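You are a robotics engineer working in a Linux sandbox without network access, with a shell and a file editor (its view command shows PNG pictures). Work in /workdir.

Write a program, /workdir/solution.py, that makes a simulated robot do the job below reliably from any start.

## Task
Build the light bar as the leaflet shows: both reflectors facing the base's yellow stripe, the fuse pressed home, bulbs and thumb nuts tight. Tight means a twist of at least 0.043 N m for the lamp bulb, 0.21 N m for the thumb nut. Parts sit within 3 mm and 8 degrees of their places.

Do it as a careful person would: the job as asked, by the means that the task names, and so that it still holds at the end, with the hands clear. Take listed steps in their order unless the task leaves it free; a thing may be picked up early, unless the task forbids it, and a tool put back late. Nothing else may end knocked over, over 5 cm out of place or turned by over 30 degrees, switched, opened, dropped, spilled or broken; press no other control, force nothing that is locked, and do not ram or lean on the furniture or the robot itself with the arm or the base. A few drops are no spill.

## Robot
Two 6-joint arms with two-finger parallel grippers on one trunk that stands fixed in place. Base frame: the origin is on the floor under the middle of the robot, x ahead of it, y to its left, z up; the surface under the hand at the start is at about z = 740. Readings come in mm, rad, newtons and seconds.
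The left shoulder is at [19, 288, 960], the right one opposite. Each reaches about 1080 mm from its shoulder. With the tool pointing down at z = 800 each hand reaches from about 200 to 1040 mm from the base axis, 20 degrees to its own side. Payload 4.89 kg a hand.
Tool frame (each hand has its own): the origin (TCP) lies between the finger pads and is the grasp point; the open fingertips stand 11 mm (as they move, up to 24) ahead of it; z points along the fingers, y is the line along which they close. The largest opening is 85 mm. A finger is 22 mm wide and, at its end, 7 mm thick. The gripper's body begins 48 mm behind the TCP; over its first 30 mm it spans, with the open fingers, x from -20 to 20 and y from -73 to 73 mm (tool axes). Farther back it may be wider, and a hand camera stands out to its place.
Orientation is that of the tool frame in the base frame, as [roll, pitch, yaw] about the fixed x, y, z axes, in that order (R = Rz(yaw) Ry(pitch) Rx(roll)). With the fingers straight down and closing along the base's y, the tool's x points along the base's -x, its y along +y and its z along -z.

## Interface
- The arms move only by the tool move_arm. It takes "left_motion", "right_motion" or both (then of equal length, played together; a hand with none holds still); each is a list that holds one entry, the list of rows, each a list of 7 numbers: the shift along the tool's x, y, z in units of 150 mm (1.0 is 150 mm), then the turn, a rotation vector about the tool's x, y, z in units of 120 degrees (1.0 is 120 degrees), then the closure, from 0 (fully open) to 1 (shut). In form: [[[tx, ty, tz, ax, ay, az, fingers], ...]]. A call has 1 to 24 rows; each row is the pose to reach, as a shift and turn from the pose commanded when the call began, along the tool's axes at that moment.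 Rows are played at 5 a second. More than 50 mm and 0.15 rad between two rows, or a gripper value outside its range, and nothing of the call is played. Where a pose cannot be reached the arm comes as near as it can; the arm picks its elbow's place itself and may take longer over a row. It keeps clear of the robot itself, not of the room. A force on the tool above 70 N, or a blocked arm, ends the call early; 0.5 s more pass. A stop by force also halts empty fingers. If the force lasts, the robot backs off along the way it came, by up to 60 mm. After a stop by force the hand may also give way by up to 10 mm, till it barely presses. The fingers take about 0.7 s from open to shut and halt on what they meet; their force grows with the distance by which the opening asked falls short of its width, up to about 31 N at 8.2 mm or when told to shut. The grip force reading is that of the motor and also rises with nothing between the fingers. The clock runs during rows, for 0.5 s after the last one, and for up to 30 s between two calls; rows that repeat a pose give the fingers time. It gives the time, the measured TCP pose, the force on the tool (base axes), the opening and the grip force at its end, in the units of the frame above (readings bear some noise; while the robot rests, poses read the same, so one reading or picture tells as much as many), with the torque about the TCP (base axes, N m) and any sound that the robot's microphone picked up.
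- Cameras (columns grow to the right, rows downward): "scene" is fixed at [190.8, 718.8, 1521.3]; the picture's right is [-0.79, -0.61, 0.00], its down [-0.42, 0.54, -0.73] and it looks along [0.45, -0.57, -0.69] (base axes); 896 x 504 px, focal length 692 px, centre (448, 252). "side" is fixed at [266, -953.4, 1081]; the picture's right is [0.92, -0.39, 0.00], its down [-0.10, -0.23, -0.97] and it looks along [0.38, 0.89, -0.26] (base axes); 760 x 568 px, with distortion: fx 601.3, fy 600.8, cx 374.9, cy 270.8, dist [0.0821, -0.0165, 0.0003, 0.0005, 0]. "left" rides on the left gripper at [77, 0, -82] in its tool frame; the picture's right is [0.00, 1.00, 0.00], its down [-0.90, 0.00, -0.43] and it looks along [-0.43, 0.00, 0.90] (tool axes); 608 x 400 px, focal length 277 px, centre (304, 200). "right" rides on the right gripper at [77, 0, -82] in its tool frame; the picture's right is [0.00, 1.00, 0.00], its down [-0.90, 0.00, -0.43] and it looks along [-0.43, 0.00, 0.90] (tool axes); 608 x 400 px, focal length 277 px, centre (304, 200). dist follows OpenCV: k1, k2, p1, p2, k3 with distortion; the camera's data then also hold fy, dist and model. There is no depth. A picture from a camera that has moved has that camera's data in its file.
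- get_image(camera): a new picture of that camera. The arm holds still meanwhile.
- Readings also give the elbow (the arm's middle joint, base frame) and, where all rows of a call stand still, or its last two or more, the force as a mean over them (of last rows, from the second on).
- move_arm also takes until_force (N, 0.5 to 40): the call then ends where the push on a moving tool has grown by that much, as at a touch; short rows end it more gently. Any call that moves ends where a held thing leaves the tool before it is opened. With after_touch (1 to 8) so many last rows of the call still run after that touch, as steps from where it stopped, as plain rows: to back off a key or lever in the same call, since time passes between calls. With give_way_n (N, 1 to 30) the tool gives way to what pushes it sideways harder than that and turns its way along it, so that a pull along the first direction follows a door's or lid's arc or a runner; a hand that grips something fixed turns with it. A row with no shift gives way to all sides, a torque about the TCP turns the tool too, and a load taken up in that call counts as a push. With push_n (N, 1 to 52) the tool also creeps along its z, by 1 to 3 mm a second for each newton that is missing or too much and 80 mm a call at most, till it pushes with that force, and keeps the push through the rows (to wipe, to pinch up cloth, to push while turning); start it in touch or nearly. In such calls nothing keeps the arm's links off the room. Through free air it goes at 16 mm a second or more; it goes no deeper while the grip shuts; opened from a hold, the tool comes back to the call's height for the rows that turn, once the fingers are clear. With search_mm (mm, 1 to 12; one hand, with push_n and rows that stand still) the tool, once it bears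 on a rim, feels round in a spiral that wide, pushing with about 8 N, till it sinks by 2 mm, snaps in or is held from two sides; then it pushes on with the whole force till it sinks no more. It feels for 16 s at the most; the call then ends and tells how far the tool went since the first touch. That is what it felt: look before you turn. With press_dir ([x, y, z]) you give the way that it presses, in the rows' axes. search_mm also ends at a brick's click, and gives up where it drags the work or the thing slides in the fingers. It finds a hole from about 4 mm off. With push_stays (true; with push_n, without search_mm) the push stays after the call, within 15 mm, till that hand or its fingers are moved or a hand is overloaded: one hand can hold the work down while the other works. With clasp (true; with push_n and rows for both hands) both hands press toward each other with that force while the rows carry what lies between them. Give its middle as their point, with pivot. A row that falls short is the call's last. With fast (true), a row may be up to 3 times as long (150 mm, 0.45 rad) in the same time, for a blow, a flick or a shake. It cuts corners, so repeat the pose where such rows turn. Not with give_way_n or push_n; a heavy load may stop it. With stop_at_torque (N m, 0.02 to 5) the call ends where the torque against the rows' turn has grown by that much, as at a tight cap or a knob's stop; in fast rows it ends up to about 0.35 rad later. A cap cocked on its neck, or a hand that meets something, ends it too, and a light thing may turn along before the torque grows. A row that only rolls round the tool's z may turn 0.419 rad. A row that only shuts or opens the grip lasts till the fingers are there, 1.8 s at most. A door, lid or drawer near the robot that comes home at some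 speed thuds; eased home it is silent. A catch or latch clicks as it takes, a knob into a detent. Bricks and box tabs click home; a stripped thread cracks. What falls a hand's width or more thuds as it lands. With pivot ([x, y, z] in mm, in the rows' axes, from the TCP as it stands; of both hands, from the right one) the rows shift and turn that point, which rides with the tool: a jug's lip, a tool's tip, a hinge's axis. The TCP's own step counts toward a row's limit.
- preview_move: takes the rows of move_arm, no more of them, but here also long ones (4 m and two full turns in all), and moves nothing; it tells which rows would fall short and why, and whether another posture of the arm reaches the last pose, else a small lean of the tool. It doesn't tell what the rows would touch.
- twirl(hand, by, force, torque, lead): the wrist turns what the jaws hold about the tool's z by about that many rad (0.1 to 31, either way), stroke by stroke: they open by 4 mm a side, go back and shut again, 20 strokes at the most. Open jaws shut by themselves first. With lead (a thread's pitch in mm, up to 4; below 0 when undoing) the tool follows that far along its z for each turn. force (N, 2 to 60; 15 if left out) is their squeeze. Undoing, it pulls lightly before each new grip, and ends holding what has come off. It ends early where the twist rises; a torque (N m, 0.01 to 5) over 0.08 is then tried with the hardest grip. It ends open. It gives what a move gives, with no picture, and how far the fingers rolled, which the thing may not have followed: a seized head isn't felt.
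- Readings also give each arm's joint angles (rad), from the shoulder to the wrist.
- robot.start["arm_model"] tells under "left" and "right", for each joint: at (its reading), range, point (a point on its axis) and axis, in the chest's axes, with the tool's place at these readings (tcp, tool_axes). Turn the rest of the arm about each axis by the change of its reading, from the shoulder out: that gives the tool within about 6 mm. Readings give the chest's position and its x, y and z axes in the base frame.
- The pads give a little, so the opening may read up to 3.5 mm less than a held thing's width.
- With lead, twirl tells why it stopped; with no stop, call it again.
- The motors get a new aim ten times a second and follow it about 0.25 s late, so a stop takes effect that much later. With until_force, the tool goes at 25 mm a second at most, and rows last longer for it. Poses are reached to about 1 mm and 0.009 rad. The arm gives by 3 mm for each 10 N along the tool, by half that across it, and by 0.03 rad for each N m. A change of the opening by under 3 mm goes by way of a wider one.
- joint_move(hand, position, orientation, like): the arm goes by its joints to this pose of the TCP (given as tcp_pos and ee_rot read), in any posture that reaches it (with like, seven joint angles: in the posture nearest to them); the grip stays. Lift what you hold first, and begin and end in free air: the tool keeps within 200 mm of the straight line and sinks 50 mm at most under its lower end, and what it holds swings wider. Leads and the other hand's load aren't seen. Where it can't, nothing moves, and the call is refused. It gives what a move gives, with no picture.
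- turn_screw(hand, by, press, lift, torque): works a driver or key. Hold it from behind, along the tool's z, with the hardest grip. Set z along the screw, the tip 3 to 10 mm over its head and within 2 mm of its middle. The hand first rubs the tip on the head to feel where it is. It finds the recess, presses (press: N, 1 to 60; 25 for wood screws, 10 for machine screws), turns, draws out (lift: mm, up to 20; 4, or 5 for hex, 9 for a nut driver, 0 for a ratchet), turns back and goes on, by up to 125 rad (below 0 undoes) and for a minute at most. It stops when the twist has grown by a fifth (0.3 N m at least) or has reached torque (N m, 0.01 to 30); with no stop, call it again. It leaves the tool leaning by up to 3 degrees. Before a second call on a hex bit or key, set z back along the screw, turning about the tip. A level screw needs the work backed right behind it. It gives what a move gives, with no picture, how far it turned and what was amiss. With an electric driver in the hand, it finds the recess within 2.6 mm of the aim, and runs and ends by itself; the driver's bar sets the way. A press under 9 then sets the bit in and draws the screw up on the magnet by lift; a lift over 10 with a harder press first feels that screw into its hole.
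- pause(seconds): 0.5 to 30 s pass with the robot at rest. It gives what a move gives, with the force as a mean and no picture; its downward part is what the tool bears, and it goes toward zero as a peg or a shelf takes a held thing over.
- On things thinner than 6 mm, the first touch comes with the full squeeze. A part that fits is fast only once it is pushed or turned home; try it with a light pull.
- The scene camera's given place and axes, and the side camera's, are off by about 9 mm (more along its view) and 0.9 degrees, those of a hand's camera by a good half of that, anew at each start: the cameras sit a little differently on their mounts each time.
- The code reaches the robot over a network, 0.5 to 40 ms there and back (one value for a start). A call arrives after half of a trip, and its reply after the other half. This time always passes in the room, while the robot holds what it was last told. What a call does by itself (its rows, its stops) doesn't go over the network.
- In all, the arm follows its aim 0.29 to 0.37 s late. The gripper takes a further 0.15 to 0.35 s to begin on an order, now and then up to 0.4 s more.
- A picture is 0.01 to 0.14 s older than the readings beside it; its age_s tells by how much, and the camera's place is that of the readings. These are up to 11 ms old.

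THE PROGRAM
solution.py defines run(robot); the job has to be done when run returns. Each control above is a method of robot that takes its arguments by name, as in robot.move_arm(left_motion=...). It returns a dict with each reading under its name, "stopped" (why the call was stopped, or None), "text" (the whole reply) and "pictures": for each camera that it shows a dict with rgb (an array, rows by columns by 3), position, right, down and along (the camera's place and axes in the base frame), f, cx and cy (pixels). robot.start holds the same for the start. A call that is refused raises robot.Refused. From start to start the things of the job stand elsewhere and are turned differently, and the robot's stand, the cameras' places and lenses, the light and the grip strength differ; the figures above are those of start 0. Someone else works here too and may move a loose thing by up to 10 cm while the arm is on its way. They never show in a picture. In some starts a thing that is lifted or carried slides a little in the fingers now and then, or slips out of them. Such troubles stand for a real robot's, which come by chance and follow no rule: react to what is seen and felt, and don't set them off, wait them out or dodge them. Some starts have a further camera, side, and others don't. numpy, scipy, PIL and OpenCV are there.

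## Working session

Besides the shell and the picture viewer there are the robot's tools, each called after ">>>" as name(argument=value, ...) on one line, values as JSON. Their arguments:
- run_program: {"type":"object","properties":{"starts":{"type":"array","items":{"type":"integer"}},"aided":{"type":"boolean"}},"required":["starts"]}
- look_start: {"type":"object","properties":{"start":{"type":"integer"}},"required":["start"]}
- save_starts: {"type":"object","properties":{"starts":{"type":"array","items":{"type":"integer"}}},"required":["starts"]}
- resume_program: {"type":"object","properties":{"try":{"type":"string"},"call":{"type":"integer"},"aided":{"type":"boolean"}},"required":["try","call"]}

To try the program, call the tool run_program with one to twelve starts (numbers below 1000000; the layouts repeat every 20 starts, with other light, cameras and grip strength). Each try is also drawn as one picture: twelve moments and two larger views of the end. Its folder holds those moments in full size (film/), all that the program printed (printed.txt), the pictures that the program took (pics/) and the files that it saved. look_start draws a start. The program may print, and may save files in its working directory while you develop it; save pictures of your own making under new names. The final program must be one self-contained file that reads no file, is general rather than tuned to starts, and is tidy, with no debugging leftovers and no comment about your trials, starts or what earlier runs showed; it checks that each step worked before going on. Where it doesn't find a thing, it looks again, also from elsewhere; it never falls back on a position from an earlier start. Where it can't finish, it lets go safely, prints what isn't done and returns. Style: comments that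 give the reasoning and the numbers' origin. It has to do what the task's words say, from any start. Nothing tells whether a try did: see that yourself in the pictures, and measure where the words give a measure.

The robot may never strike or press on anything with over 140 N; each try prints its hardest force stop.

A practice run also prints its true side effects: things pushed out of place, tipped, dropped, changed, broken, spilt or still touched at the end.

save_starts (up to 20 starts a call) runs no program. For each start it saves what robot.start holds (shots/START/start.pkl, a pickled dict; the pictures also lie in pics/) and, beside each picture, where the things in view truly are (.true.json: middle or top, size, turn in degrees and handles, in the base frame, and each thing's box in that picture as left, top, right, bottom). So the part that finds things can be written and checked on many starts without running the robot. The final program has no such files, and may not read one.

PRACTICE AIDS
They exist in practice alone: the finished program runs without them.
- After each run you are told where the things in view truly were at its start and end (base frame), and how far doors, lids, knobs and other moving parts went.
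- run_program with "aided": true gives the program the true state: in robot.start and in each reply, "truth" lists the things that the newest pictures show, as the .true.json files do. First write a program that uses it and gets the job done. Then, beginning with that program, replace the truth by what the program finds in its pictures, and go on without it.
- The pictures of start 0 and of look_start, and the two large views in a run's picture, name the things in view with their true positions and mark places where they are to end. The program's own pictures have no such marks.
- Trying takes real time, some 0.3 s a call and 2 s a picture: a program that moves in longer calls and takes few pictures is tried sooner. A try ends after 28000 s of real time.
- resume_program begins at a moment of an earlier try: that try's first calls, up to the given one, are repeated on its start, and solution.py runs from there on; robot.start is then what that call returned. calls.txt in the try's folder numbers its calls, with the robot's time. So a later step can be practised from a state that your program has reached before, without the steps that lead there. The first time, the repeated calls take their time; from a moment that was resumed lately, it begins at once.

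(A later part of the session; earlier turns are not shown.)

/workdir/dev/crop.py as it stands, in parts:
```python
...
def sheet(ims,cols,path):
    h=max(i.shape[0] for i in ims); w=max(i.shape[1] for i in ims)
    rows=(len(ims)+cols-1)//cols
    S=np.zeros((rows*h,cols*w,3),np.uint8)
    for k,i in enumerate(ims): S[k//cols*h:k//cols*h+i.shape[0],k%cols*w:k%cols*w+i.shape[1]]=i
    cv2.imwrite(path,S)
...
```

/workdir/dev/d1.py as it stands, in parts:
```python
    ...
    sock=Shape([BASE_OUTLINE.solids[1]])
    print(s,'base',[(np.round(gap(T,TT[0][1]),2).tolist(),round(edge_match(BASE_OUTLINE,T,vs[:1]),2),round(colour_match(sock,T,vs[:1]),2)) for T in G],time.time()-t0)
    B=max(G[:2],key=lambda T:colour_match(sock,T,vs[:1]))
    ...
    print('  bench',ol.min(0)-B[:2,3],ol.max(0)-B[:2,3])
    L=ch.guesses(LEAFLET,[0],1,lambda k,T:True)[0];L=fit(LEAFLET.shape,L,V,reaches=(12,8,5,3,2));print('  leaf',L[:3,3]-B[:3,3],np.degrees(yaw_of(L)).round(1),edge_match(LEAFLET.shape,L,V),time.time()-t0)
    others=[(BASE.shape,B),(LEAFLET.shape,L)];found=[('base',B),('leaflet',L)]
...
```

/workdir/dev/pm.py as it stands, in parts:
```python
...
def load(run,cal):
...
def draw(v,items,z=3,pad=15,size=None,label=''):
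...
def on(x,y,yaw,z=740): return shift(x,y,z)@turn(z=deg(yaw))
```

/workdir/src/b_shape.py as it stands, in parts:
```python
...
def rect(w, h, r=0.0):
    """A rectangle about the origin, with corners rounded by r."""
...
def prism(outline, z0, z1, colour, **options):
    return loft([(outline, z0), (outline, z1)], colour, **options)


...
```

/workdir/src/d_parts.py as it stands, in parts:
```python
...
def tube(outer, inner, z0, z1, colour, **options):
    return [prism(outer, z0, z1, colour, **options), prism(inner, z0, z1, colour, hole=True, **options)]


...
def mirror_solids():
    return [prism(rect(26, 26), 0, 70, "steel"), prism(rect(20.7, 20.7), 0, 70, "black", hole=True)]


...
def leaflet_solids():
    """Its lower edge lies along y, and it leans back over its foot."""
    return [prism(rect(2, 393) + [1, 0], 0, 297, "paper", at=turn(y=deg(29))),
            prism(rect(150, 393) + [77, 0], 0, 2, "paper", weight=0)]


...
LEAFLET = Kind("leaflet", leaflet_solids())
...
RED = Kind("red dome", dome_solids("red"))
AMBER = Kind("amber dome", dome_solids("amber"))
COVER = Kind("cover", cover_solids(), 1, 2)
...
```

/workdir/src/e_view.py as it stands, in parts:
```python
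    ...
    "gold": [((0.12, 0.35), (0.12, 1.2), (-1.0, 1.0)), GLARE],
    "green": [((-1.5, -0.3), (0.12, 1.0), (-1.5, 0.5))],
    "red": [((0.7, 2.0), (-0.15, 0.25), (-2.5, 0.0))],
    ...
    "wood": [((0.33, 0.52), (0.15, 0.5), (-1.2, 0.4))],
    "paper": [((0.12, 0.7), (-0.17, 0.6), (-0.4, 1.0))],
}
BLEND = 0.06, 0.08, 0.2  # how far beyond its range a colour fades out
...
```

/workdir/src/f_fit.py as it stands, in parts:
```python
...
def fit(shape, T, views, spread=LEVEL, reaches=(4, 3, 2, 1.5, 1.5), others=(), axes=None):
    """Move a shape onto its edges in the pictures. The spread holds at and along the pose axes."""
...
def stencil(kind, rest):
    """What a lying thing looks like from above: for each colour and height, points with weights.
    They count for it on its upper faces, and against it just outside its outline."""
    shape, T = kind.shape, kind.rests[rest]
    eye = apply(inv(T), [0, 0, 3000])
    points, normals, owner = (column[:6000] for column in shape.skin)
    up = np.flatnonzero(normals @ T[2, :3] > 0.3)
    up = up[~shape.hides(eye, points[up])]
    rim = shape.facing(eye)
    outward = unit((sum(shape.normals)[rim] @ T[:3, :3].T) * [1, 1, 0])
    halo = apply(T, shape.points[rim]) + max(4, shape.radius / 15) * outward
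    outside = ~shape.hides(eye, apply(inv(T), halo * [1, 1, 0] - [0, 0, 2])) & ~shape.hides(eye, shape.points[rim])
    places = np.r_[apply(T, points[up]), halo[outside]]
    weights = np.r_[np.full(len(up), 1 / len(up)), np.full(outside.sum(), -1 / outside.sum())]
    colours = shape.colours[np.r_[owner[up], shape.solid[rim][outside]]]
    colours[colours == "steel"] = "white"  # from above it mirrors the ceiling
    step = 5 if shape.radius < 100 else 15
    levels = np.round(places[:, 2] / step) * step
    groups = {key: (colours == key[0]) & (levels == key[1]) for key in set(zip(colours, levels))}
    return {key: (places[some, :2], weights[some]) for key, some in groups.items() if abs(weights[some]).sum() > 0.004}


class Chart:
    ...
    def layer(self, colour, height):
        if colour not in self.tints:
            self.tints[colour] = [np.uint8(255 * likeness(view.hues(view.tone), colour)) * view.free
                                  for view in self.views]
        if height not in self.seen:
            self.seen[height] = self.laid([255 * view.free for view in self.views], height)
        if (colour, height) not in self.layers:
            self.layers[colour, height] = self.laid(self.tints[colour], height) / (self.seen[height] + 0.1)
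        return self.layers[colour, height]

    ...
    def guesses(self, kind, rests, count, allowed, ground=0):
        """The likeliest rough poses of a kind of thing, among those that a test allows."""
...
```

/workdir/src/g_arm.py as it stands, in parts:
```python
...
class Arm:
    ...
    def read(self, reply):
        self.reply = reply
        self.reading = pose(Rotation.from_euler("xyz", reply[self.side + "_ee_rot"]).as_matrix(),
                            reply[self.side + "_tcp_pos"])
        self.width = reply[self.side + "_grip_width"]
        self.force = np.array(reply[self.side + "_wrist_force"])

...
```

View /workdir/tmp/a.png

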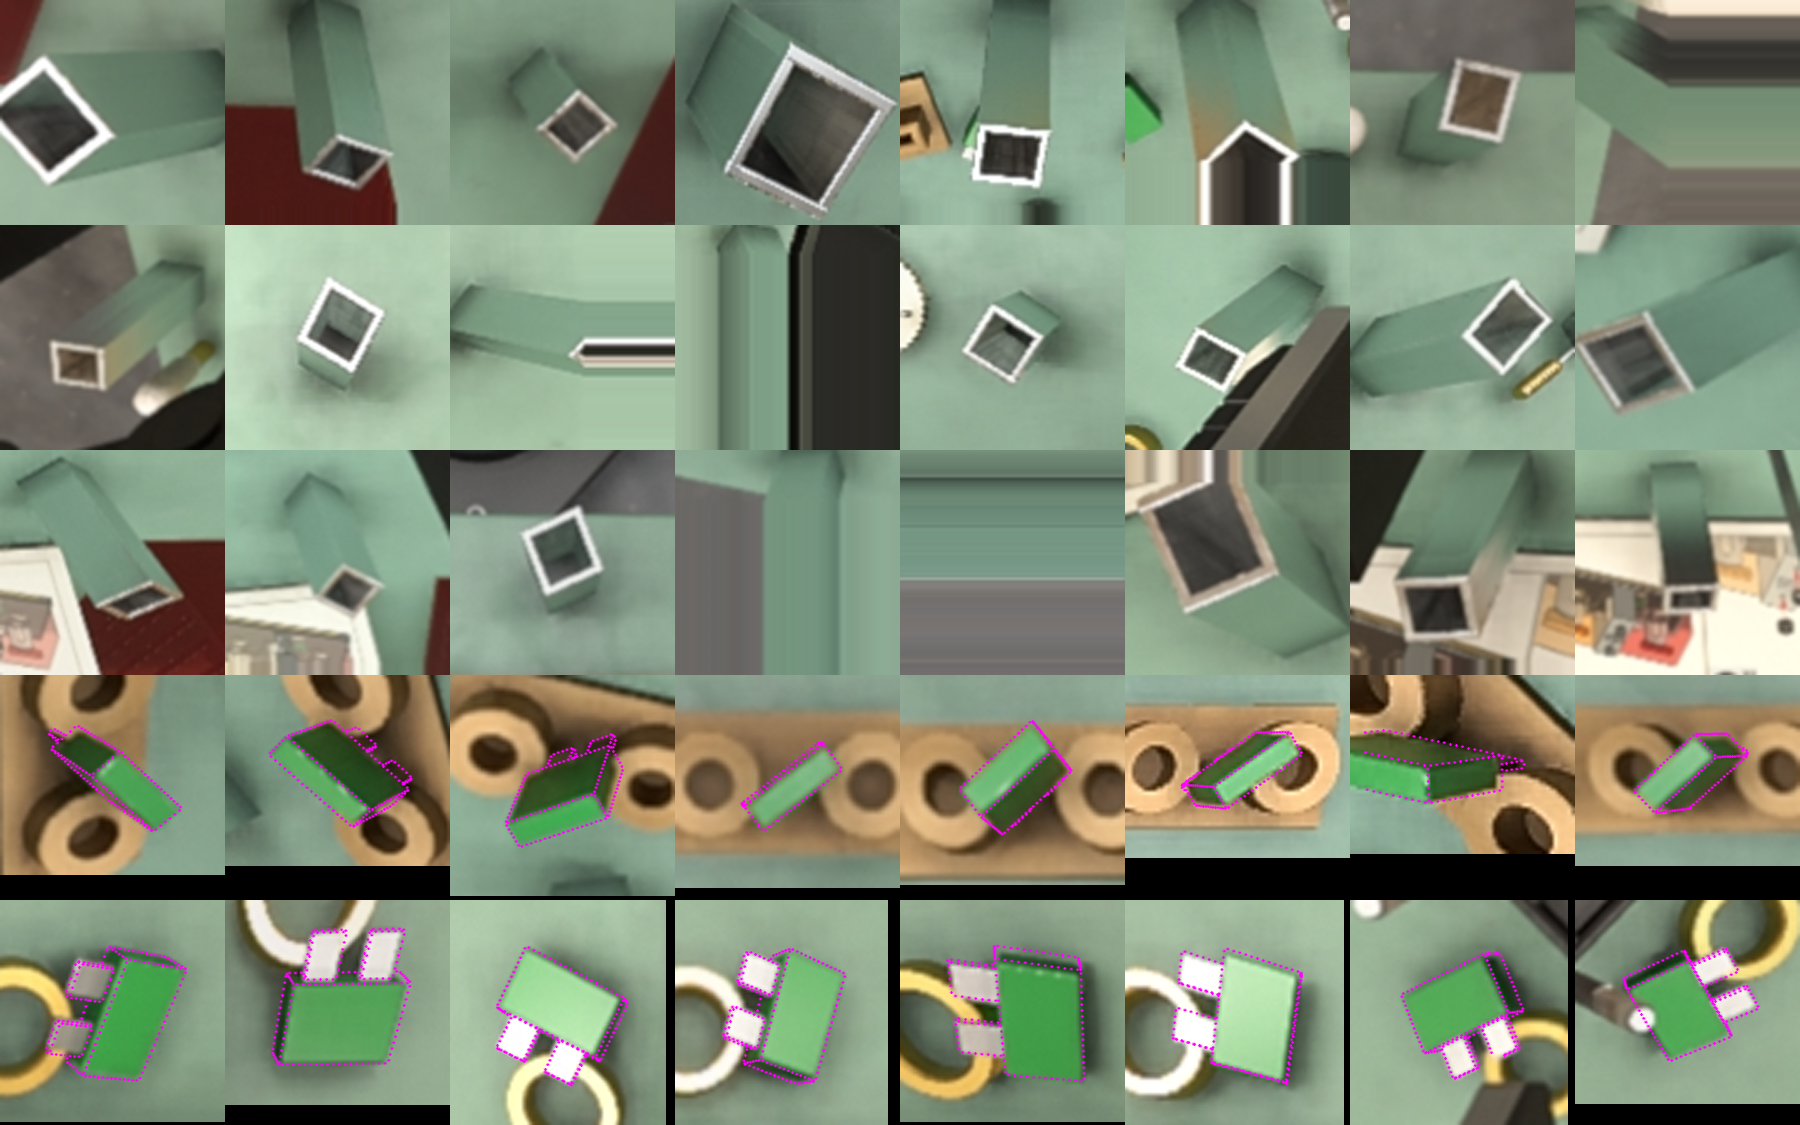

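View /workdir/tmp/b.png

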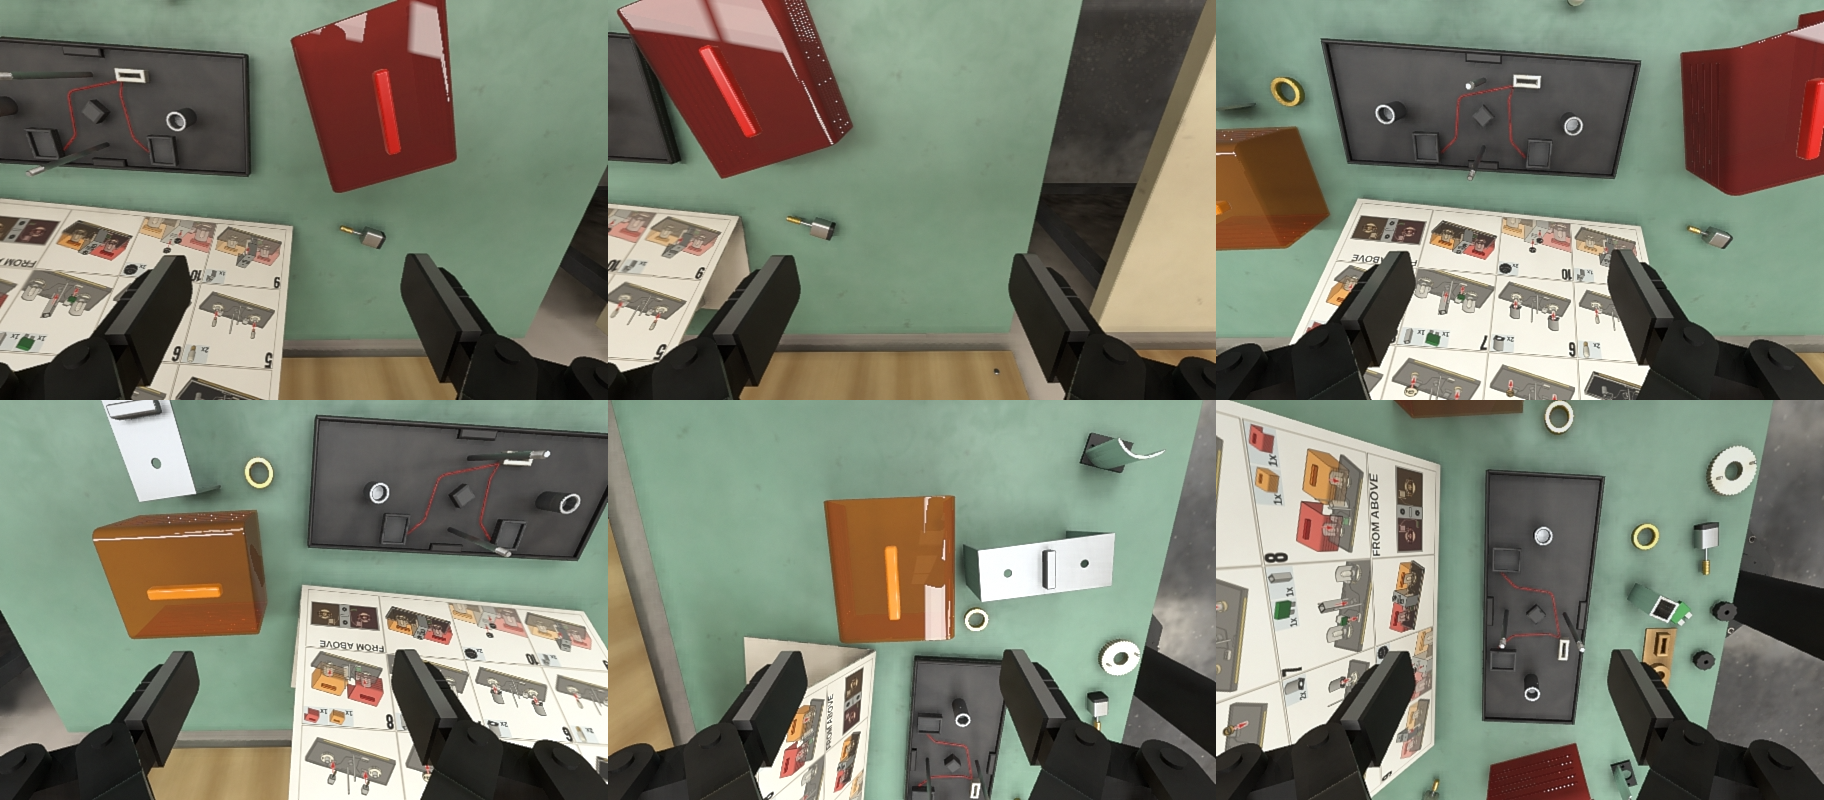

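```bash
cd /workdir && python - <<'E'
p='src/d_parts.py';s=open(p).read()
s=s.replace('''    return [prism(rect(26, 26), 0, 70, "steel"), prism(rect(20.7, 20.7), 0, 70, "black", hole=True)]''','''    # Its inside shows only as a dark square.
    return [*tube(rect(26, 26), rect(20.7, 20.7), 0, 70, "steel"), prism(rect(20.6, 20.6), 1, 69, "black", weight=0)]''')
s=s.replace('"paper"','"white"').replace("rect(150, 393) + [77, 0]","rect(200, 393) + [102, 0]")
open(p,'w').write(s)
p='src/e_view.py';s=open(p).read()
s=s.replace('''    "paper": [((0.12, 0.7), (-0.17, 0.6), (-0.4, 1.0))],\n''','')
s=s.replace('''"green": [((-1.5, -0.3), (0.12, 1.0), (-1.5, 0.5))]''','''"green": [((-1.5, -0.14), (0.14, 1.5), (-2.0, 0.5))]''')
open(p,'w').write(s)
p='src/f_fit.py';s=open(p).read()
s=s.replace("for key in set(zip(colours, levels))}","for key in set(zip(colours, levels)) if key[1] < 115}")
s=s.replace("self.seen[height] + 0.1","self.seen[height] + 0.4")
open(p,'w').write(s)
p='dev/d1.py';s=open(p).read()
s=s.replace("L=ch.guesses(LEAFLET,[0],1,lambda k,T:True)[0];L=fit(LEAFLET.shape,L,V,reaches=(12,8,5,3,2))","L=ch.guesses(LEAFLET,[0],1,lambda k,T:cv2.pointPolygonTest(ol,T[:2,3].tolist(),True)>100)[0];L=fit(LEAFLET.shape,L,V,reaches=(25,18,12,8,5,3,2))")
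s=s.replace("    print(s,'base',","    if 0: print(s,'base',")
open(p,'w').write(s)
E
cd dev; export OMP_NUM_THREADS=1; (python d1.py 0 1 4 8 > ../tmp/o1 & python d1.py 11 15 17 18 > ../tmp/o2; wait); cat ../tmp/o1 ../tmp/o2 | grep "leaf\|mirror\|fuse"
cat > t1.py <<'E'
from pm import *
V=load('004_start0',{'left':[-1.26,1.22,7.22,5.36,-4.04,-1.74]})
W=load('005_start0',{'left':[-1.26,1.22,7.22,5.36,-4.04,-1.74],'right':[-2.11,-1.26,-9.13,-.87,-2.67,10.07]})
ims=[]
for K,T,vs in((RED,on(784,327,-107),V[59:63]),(AMBER,on(783,-358,-42),W[46:50]),(COVER,on(581,-321,-4),W[42:46])):
    T=fit(K.shape,T,vs);print(T[:3,3]);ims+=[draw(v,[(K.shape,T)],size=480) for v in vs]
sheet(ims,4,'../tmp/a.png')
E
python t1.py
```

```text
  leaf [137.13  27.78   2.76] -0.1 0.631680004734372 9.185798645019531
   mirror *0.74/0.69 0.07/0.26 0.05/0.35 0.08/0.36 0.05/0.25 0.07/0.26 0.4s 0.5s
   fuse 0.69/0.95 0.41/0.68 0.10/0.67 0.12/0.52 0.10/0.64 0.14/0.68 4.5s 0.6s
  leaf [140.6    4.74   2.99] -7.0 0.7424699894503058 8.70775842666626
   mirror *0.68/0.74 0.09/0.59 0.03/0.26 0.03/0.24 0.05/0.24 0.03/0.29 0.4s 0.5s
   fuse 0.61/0.90 0.42/0.76 0.12/0.64 0.21/0.66 0.12/0.57 0.16/0.71 4.7s 0.7s
  leaf [172.24 -12.85   3.1 ] 13.7 0.5126955562819481 8.709953308105469
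   mirror 0.03/0.32 0.04/0.35 0.05/0.31 0.05/0.32 0.03/0.29 0.03/0.29 0.4s 0.3s
   fuse 0.57/0.91 0.35/0.64 0.11/0.64 0.14/0.59 0.20/0.69 0.14/0.53 4.7s 0.5s
  leaf [132.53 -67.13   1.87] 2.5 0.44254088382053364 9.162861824035645
   mirror *0.77/0.65 0.02/0.25 0.06/0.32 0.07/0.31 0.07/0.30 0.06/0.30 0.3s 0.3s
   fuse 0.57/0.93 0.35/0.69 0.10/0.63 0.11/0.62 0.14/0.58 0.13/0.59 3.8s 0.5s
  leaf [131.11  31.76   1.08] 17.5 0.16470223989057492 8.423676252365112
   mirror *0.77/0.63 0.06/0.33 0.05/0.36 0.04/0.26 0.03/0.25 0.04/0.22 0.3s 0.3s
   fuse 0.65/0.94 0.41/0.70 0.13/0.62 0.11/0.60 0.09/0.55 0.15/0.55 4.5s 0.6s
  leaf [200.91   4.27   0.99] 16.4 0.14115614924380923 7.900570869445801
   mirror *0.59/0.66 0.05/0.30 0.03/0.25 0.04/0.25 0.04/0.25 0.04/0.23 0.3s 0.4s
   fuse 0.59/0.86 0.37/0.60 0.12/0.61 0.12/0.59 0.10/0.44 0.09/0.45 4.6s 0.6s
  leaf [102.09 -36.78   0.98] -9.1 0.19878453914861952 8.849884748458862
   mirror *0.66/0.66 0.04/0.28 0.04/0.24 0.04/0.32 0.05/0.31 0.06/0.31 0.4s 0.3s
   fuse 0.48/0.75 0.32/0.47 0.30/0.55 0.12/0.47 0.11/0.51 0.12/0.49 4.7s 0.6s
  leaf [183.52  21.86   1.08] -7.1 0.2061961765060439 8.791734457015991
   mirror 0.03/0.33 0.03/0.36 0.03/0.27 0.02/0.24 0.02/0.24 0.05/0.24 0.3s 0.3s
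   fuse 0.50/0.87 0.30/0.63 0.31/0.80 0.11/0.57 0.11/0.52 0.14/0.58 4.6s 0.8s
[783.52 327.21 739.48]
[ 783.5  -357.09  739.52]
[ 581.8  -320.39  739.89]
```

View /workdir/tmp/a.png

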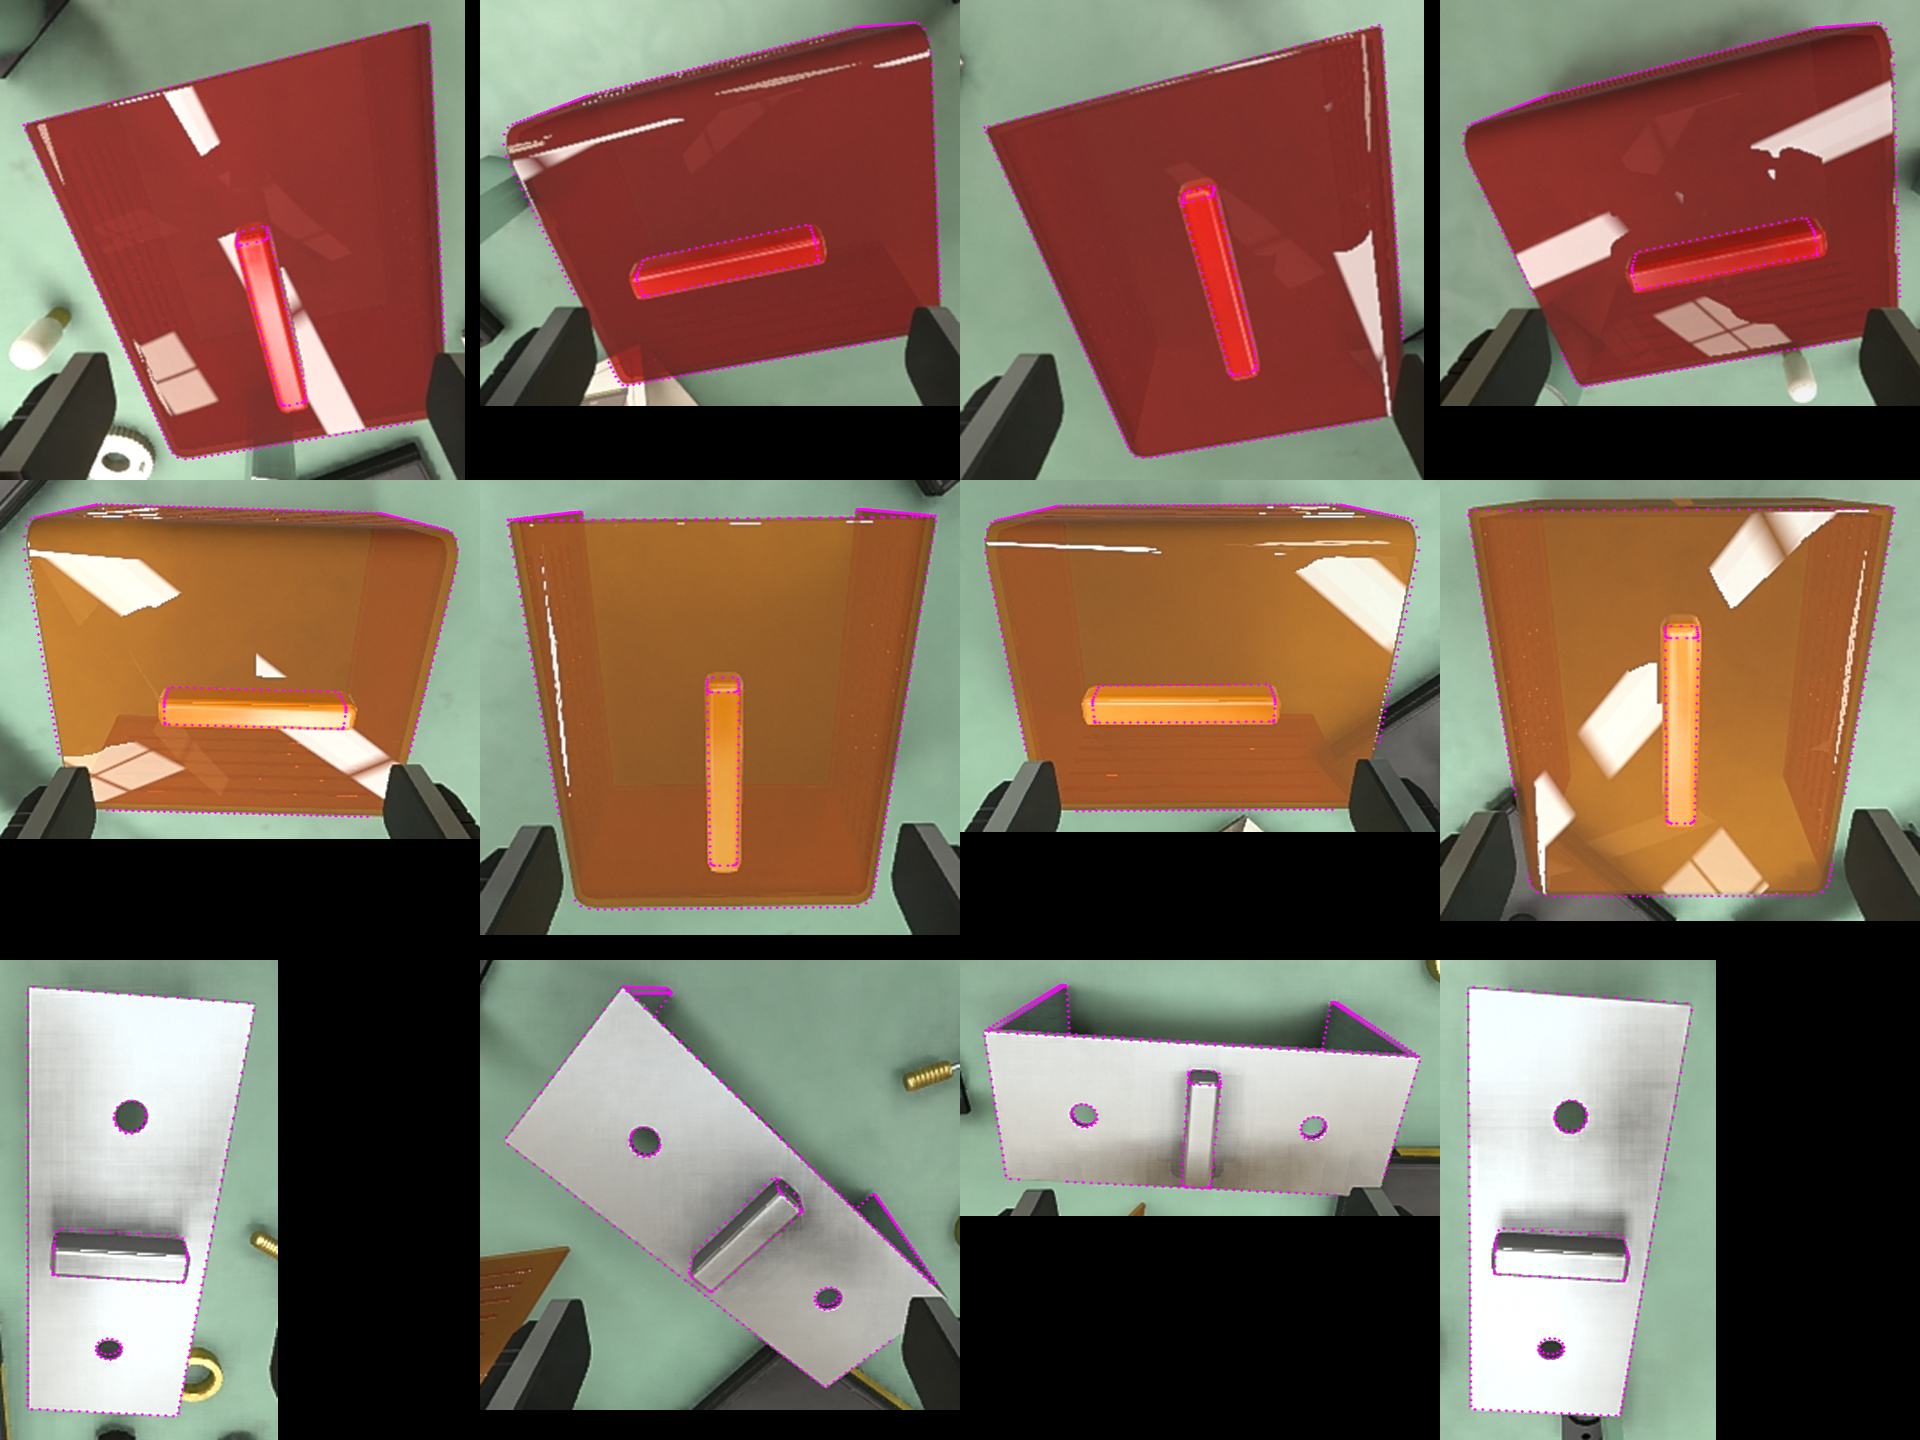

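```bash
cd /workdir && ls src dev && wc -l src/*.py && cat src/a_geom.py src/b_shape.py src/c_hand.py
```

```text
dev:
ba.py
ba2.py
build.py
c1.py
c2.py
cal.pkl
common.py
crop.py
d1.py
e1.py
e2.py
e3.py
e4.py
k1.py
m1.py
m2.py
m3.py
p_base.pkl
pm.py
t1.py
tri.py
xlib.py

src:
a_geom.py
b_shape.py
c_hand.py
d_parts.py
e_view.py
f_fit.py
g_arm.py
   82 src/a_geom.py
  143 src/b_shape.py
   52 src/c_hand.py
  153 src/d_parts.py
  168 src/e_view.py
  201 src/f_fit.py
  152 src/g_arm.py
  951 total
import itertools
from collections import namedtuple
from functools import cache, cached_property

import cv2
import numpy as np
from scipy.spatial.transform import Rotation

# ---------------------------------------------------------------------------
# Poses: 4 x 4 matrices, in mm and rad
# ---------------------------------------------------------------------------

deg = np.radians
norm = np.linalg.norm
EYE = np.eye(4)


def unit(v):
    return v / np.maximum(norm(v, axis=-1, keepdims=True), 1e-9)


def cross(a, b):
    """Of two single vectors; many times faster than numpy's."""
    return np.array([a[1] * b[2] - a[2] * b[1], a[2] * b[0] - a[0] * b[2], a[0] * b[1] - a[1] * b[0]])


def pose(rot=None, at=(0, 0, 0)):
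    T = np.eye(4)
    if rot is not None:
        T[:3, :3] = rot
    T[:3, 3] = at
    return T


def shift(x=0.0, y=0.0, z=0.0):
    return pose(at=(x, y, z))


def turn(x=0.0, y=0.0, z=0.0):
    """The pose that turns by the rotation vector (x, y, z)."""
    return pose(cv2.Rodrigues(np.array([x, y, z], float))[0])


def inv(T):
    return pose(T[:3, :3].T, -T[:3, :3].T @ T[:3, 3])


def apply(T, points):
    return np.asarray(points, float) @ T[:3, :3].T + T[:3, 3]


def rotvec(T):
    return Rotation.from_matrix(T[:3, :3]).as_rotvec()


def yaw_of(T):
    return np.arctan2(T[1, 0], T[0, 0])


def tilt_of(T):
    return np.arccos(np.clip(T[2, 2], -1, 1))


def wrap(angle, period=2 * np.pi):
    return (angle + period / 2) % period - period / 2


def about(point, T):
    """T carried out about a point instead of the origin."""
    return shift(*point) @ T @ shift(*-np.asarray(point, float))


def gap(A, B):
    """Distance and angle between two poses."""
    cosine = (np.sum(A[:3, :3] * B[:3, :3]) - 1) / 2
    return norm(A[:3, 3] - B[:3, 3]), np.arccos(np.clip(cosine, -1, 1))


def at_height(T, z):
    return shift(z=z - T[2, 3]) @ T


# ---------------------------------------------------------------------------
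# Shapes: solids whose edges are sought in the pictures
# ---------------------------------------------------------------------------

# A solid is a stack of closed rings joined by quads; a hole is one taken away.
# Its weight tells how much its edges count in a fit.
Solid = namedtuple("Solid", "rings colour hole weight")


def circle(r, n=24):
    a = np.arange(n) * 2 * np.pi / n
    # The corners stand a little out, so that the outline is right on average.
    return np.c_[np.cos(a), np.sin(a)] * np.reshape(r, (-1, 1)) * (1 + (np.pi / n) ** 2 / 3)


def rect(w, h, r=0.0):
    """A rectangle about the origin, with corners rounded by r."""
    corners = np.array([[1, 1], [-1, 1], [-1, -1], [1, -1]]) * [w / 2 - r, h / 2 - r]
    if not r:
        return corners
    a = (np.arange(4)[:, None] + np.linspace(0, 1, 5)) * np.pi / 2
    return (corners[:, None] + r * np.stack([np.cos(a), np.sin(a)], -1)).reshape(-1, 2)


def loft(sections, colour, at=EYE, hole=False, weight=1.0):
    """A solid through (outline, z) sections, from the bottom up."""
    rings = [apply(at, np.c_[outline, np.full(len(outline), z)]) for outline, z in sections]
    return Solid(np.array(rings), colour, hole, weight)


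def prism(outline, z0, z1, colour, **options):
    return loft([(outline, z0), (outline, z1)], colour, **options)


def lathe(profile, colour, n=24, **options):
    return loft([(circle(r, n), z) for r, z in profile], colour, **options)


def faces(solid):
    """The triangles of a solid's wall, and those of its two caps, all turned outward."""
    here, ahead = solid.rings, np.roll(solid.rings, -1, 1)
    wall = np.concatenate([np.stack(corners, 2).reshape(-1, 3, 3) for corners in
                           ((here[:-1], ahead[:-1], ahead[1:]), (here[:-1], ahead[1:], here[1:]))])
    hub = np.broadcast_to(here.mean(1, keepdims=True), here.shape)
    return wall, np.concatenate([np.stack([hub[0], ahead[0], here[0]], 1), np.stack([hub[-1], here[-1], ahead[-1]], 1)])


def areas(triangles):
    """Each triangle's normal, as long as its area."""
    return np.cross(triangles[:, 1] - triangles[:, 0], triangles[:, 2] - triangles[:, 0]) / 2


class Shape:
    """Points along the edges and on the skin of some solids, and the triangles that can hide them."""

    CREASE = np.cos(deg(50))  # flatter edges show only where they form the outline

    def __init__(self, solids, spacing=1.5):
        self.solids, self.colours = solids, np.array([solid.colour for solid in solids])
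        edges, triangles, signs = [], [], []
        for number, solid in enumerate(solids):
            here, ahead = solid.rings, np.roll(solid.rings, -1, 1)
            sense = -1 if solid.hole else 1
            sides = sense * unit(np.cross(ahead[:-1] - here[:-1], here[1:] - here[:-1]))
            axis = unit(np.cross(here[0], ahead[0]).sum(0))
            cap = np.broadcast_to(axis, here[:1].shape)
            bands = np.concatenate([-cap, sides, cap])
            for group in ((here, ahead, bands[:-1], bands[1:]),
                          (here[:-1], here[1:], sides, np.roll(sides, 1, 1))):
                rows = np.concatenate(group, -1).reshape(-1, 12)
                edges.append(np.c_[rows, np.tile([solid.weight, number], (len(rows), 1))])
            # Caps are fans of signed triangles: dents and holes then count against the rest.
            wall, caps = faces(solid)
            triangles += [wall, caps]
            signs += [np.ones(len(wall)), sense * np.sign(areas(caps) @ axis) * np.repeat([-1, 1], len(caps) // 2)]
        self.owner = np.repeat(np.arange(len(signs)) // 2, [len(s) for s in signs])
        self.whole = np.concatenate([np.full(len(s), s.min() > 0) for s in signs])
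        self.triangles, self.signs = np.concatenate(triangles), np.concatenate(signs)

        edges = np.concatenate(edges)
        length = norm(edges[:, 3:6] - edges[:, :3], axis=1)
        counts = np.maximum(1, np.round(length / spacing)).astype(int)
        part = np.concatenate([(np.arange(n) + 0.5) / n for n in counts])[:, None]
        self.length = np.repeat(length / counts, counts)
        edges = np.repeat(edges, counts, 0)
        self.points = edges[:, :3] * (1 - part) + edges[:, 3:6] * part
        self.tangents = unit(edges[:, 3:6] - edges[:, :3])
        self.normals = edges[:, 6:9], edges[:, 9:12]
        self.crease = np.sum(self.normals[0] * self.normals[1], 1) < self.CREASE
        self.weight, self.solid = edges[:, 12], edges[:, 13].astype(int)
        self.corners = np.concatenate([s.rings.reshape(-1, 3) for s in solids if not s.hole])
        self.middle = (self.corners.min(0) + self.corners.max(0)) / 2
        self.radius = norm(self.corners - self.middle, axis=1).max()

    @cached_property
    def skin(self):
        """Points strewn over the surface, one to 2.5 mm^2 in no order, with their normals and solids."""
        random = np.random.default_rng(0)
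        normals = areas(self.triangles)
        size = norm(normals, axis=1) * self.whole
        pick = random.choice(len(size), int(size.sum() / 2.5), p=size / size.sum())
        points = np.einsum("nk,nki->ni", random.dirichlet((1, 1, 1), len(pick)), self.triangles[pick])
        normals, owner, keep = unit(normals[pick]), self.owner[pick], np.ones(len(pick), bool)
        for number, solid in enumerate(self.solids):
            if solid.hole:  # a hole runs along z through the solids that are listed before it
                normals[owner == number] *= -1
                ring = solid.rings[-1, :, :2]
                inward = (np.roll(ring, -1, 0) - ring)[:, ::-1] * [-1, 1]
                keep &= (owner >= number) | np.any(points[:, :2] @ inward.T < np.sum(ring * inward, 1), 1)
        return points[keep], normals[keep], owner[keep]

    @cached_property
    def cloud(self):
        return np.concatenate([self.points, self.skin[0]])

    def facing(self, eye):
        """The edge points that would show from an eye if nothing stood before them."""
        first, second = (np.sum(n * (eye - self.points), 1) > 0 for n in self.normals)
        return np.flatnonzero(((first != second) | (self.crease & first)) & (self.weight > 0))

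    def hides(self, eye, points):
        """Which points lie behind this shape, seen from an eye; all in the shape's frame."""
        hidden = np.zeros(len(points), bool)
        rays = points - eye
        reach = norm(rays, axis=1)
        rays = rays / reach[:, None]
        centre = self.middle - eye
        near = np.flatnonzero((centre @ centre - (rays @ centre) ** 2 < self.radius ** 2)
                              & (reach > norm(centre) - self.radius))
        if not len(near):
            return hidden
        a, b, c = (self.triangles - eye).transpose(1, 0, 2)
        walls = np.cross([a, b, c], [b, c, a])
        volume = np.sum(a * walls[1], 1)
        walls = (walls * np.sign(volume)[:, None]).transpose(0, 2, 1)
        for chunk in np.array_split(near, len(near) // 100 + 1):
            u, v, w = rays[chunk] @ walls
            # A face must stand 0.4 mm before a point, so that no edge hides itself.
            hits = (u > 0) & (v > 0) & (w > 0) & (abs(volume) < (u + v + w) * (reach[chunk, None] - 0.4))
            hidden[chunk] = hits @ self.signs > 0.5
        return hidden


# ---------------------------------------------------------------------------
# The hand's build, in the tool frame (data sheet, and measured in pictures)
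# ---------------------------------------------------------------------------

OPEN = 85.0
DOWN = pose(np.diag([-1.0, 1, -1]))
# The hand camera's nominal mount; its axes are the picture's right, down and along.
MOUNT = pose(Rotation.from_matrix([[0, -0.9032, -0.4293], [1, 0, 0], [0, -0.4293, 0.9032]]).as_matrix(), (77, 0, -82))


def tool_pose(at, yaw=0.0, lean=0.0, sway=0.0):
    """The tool pointing down; lean tips the fingers away from the camera's side, sway across."""
    return shift(*at) @ turn(z=yaw) @ turn(y=-lean) @ turn(x=sway) @ DOWN


def tip_of(width):
    """How far the fingertips stand ahead of the TCP: they swing on links 57 mm long."""
    return 24.2 - 57.15 * (1 - np.sqrt(1 - (width / 114.3 - 0.094) ** 2))


def block(x, y, z):
    """A box between the given limits."""
    return prism(rect(np.ptp(x), np.ptp(y)) + [np.mean(x), np.mean(y)], *z, "black")


def finger_solids(width):
    """For each finger: its pad, its shank, its knuckle and the links behind that."""
    tip, face = tip_of(width), width / 2
    solids = []
    for side in (-1, 1):
        def section(x, y0, y1, z):
            return rect(2 * x, y1 - y0) + [0, side * (y0 + y1) / 2], z
        solids += [loft(sections, "black") for sections in (
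            [section(11, face, face + 7, tip - 38), section(11, face, face + 7, tip)],
            [section(8, face, face + 13, tip - 38), section(8, face, face + 12, tip - 6)],
            [section(14, face, face + 31, tip - 44), section(14, face, face + 17, tip - 36)],
            [section(20, 5, 70, -92), section(20, face, 66 + width / 12, tip - 66),
             section(20, face, face + 33, tip - 44)])]
    return solids


@cache
def hand_cloud(width):
    """Points on the hand at an opening, 5 mm apart: too close for a stud to pass between."""
    solids = finger_solids(width) + [
        block((-20, 20), (-40, 40), (-80, -48)), block((-32, 32), (-42, 42), (-104, -78)),
        prism(circle(42, 12), -190, -98, "black"),
        block((-56, -28), (-22, 22), (-122, -82)), block((30, 98), (-22, 22), (-125, -78))]
    points = Shape(solids, 3.0).cloud
    return points[np.unique(np.round(points / 5), axis=0, return_index=True)[1]]
```

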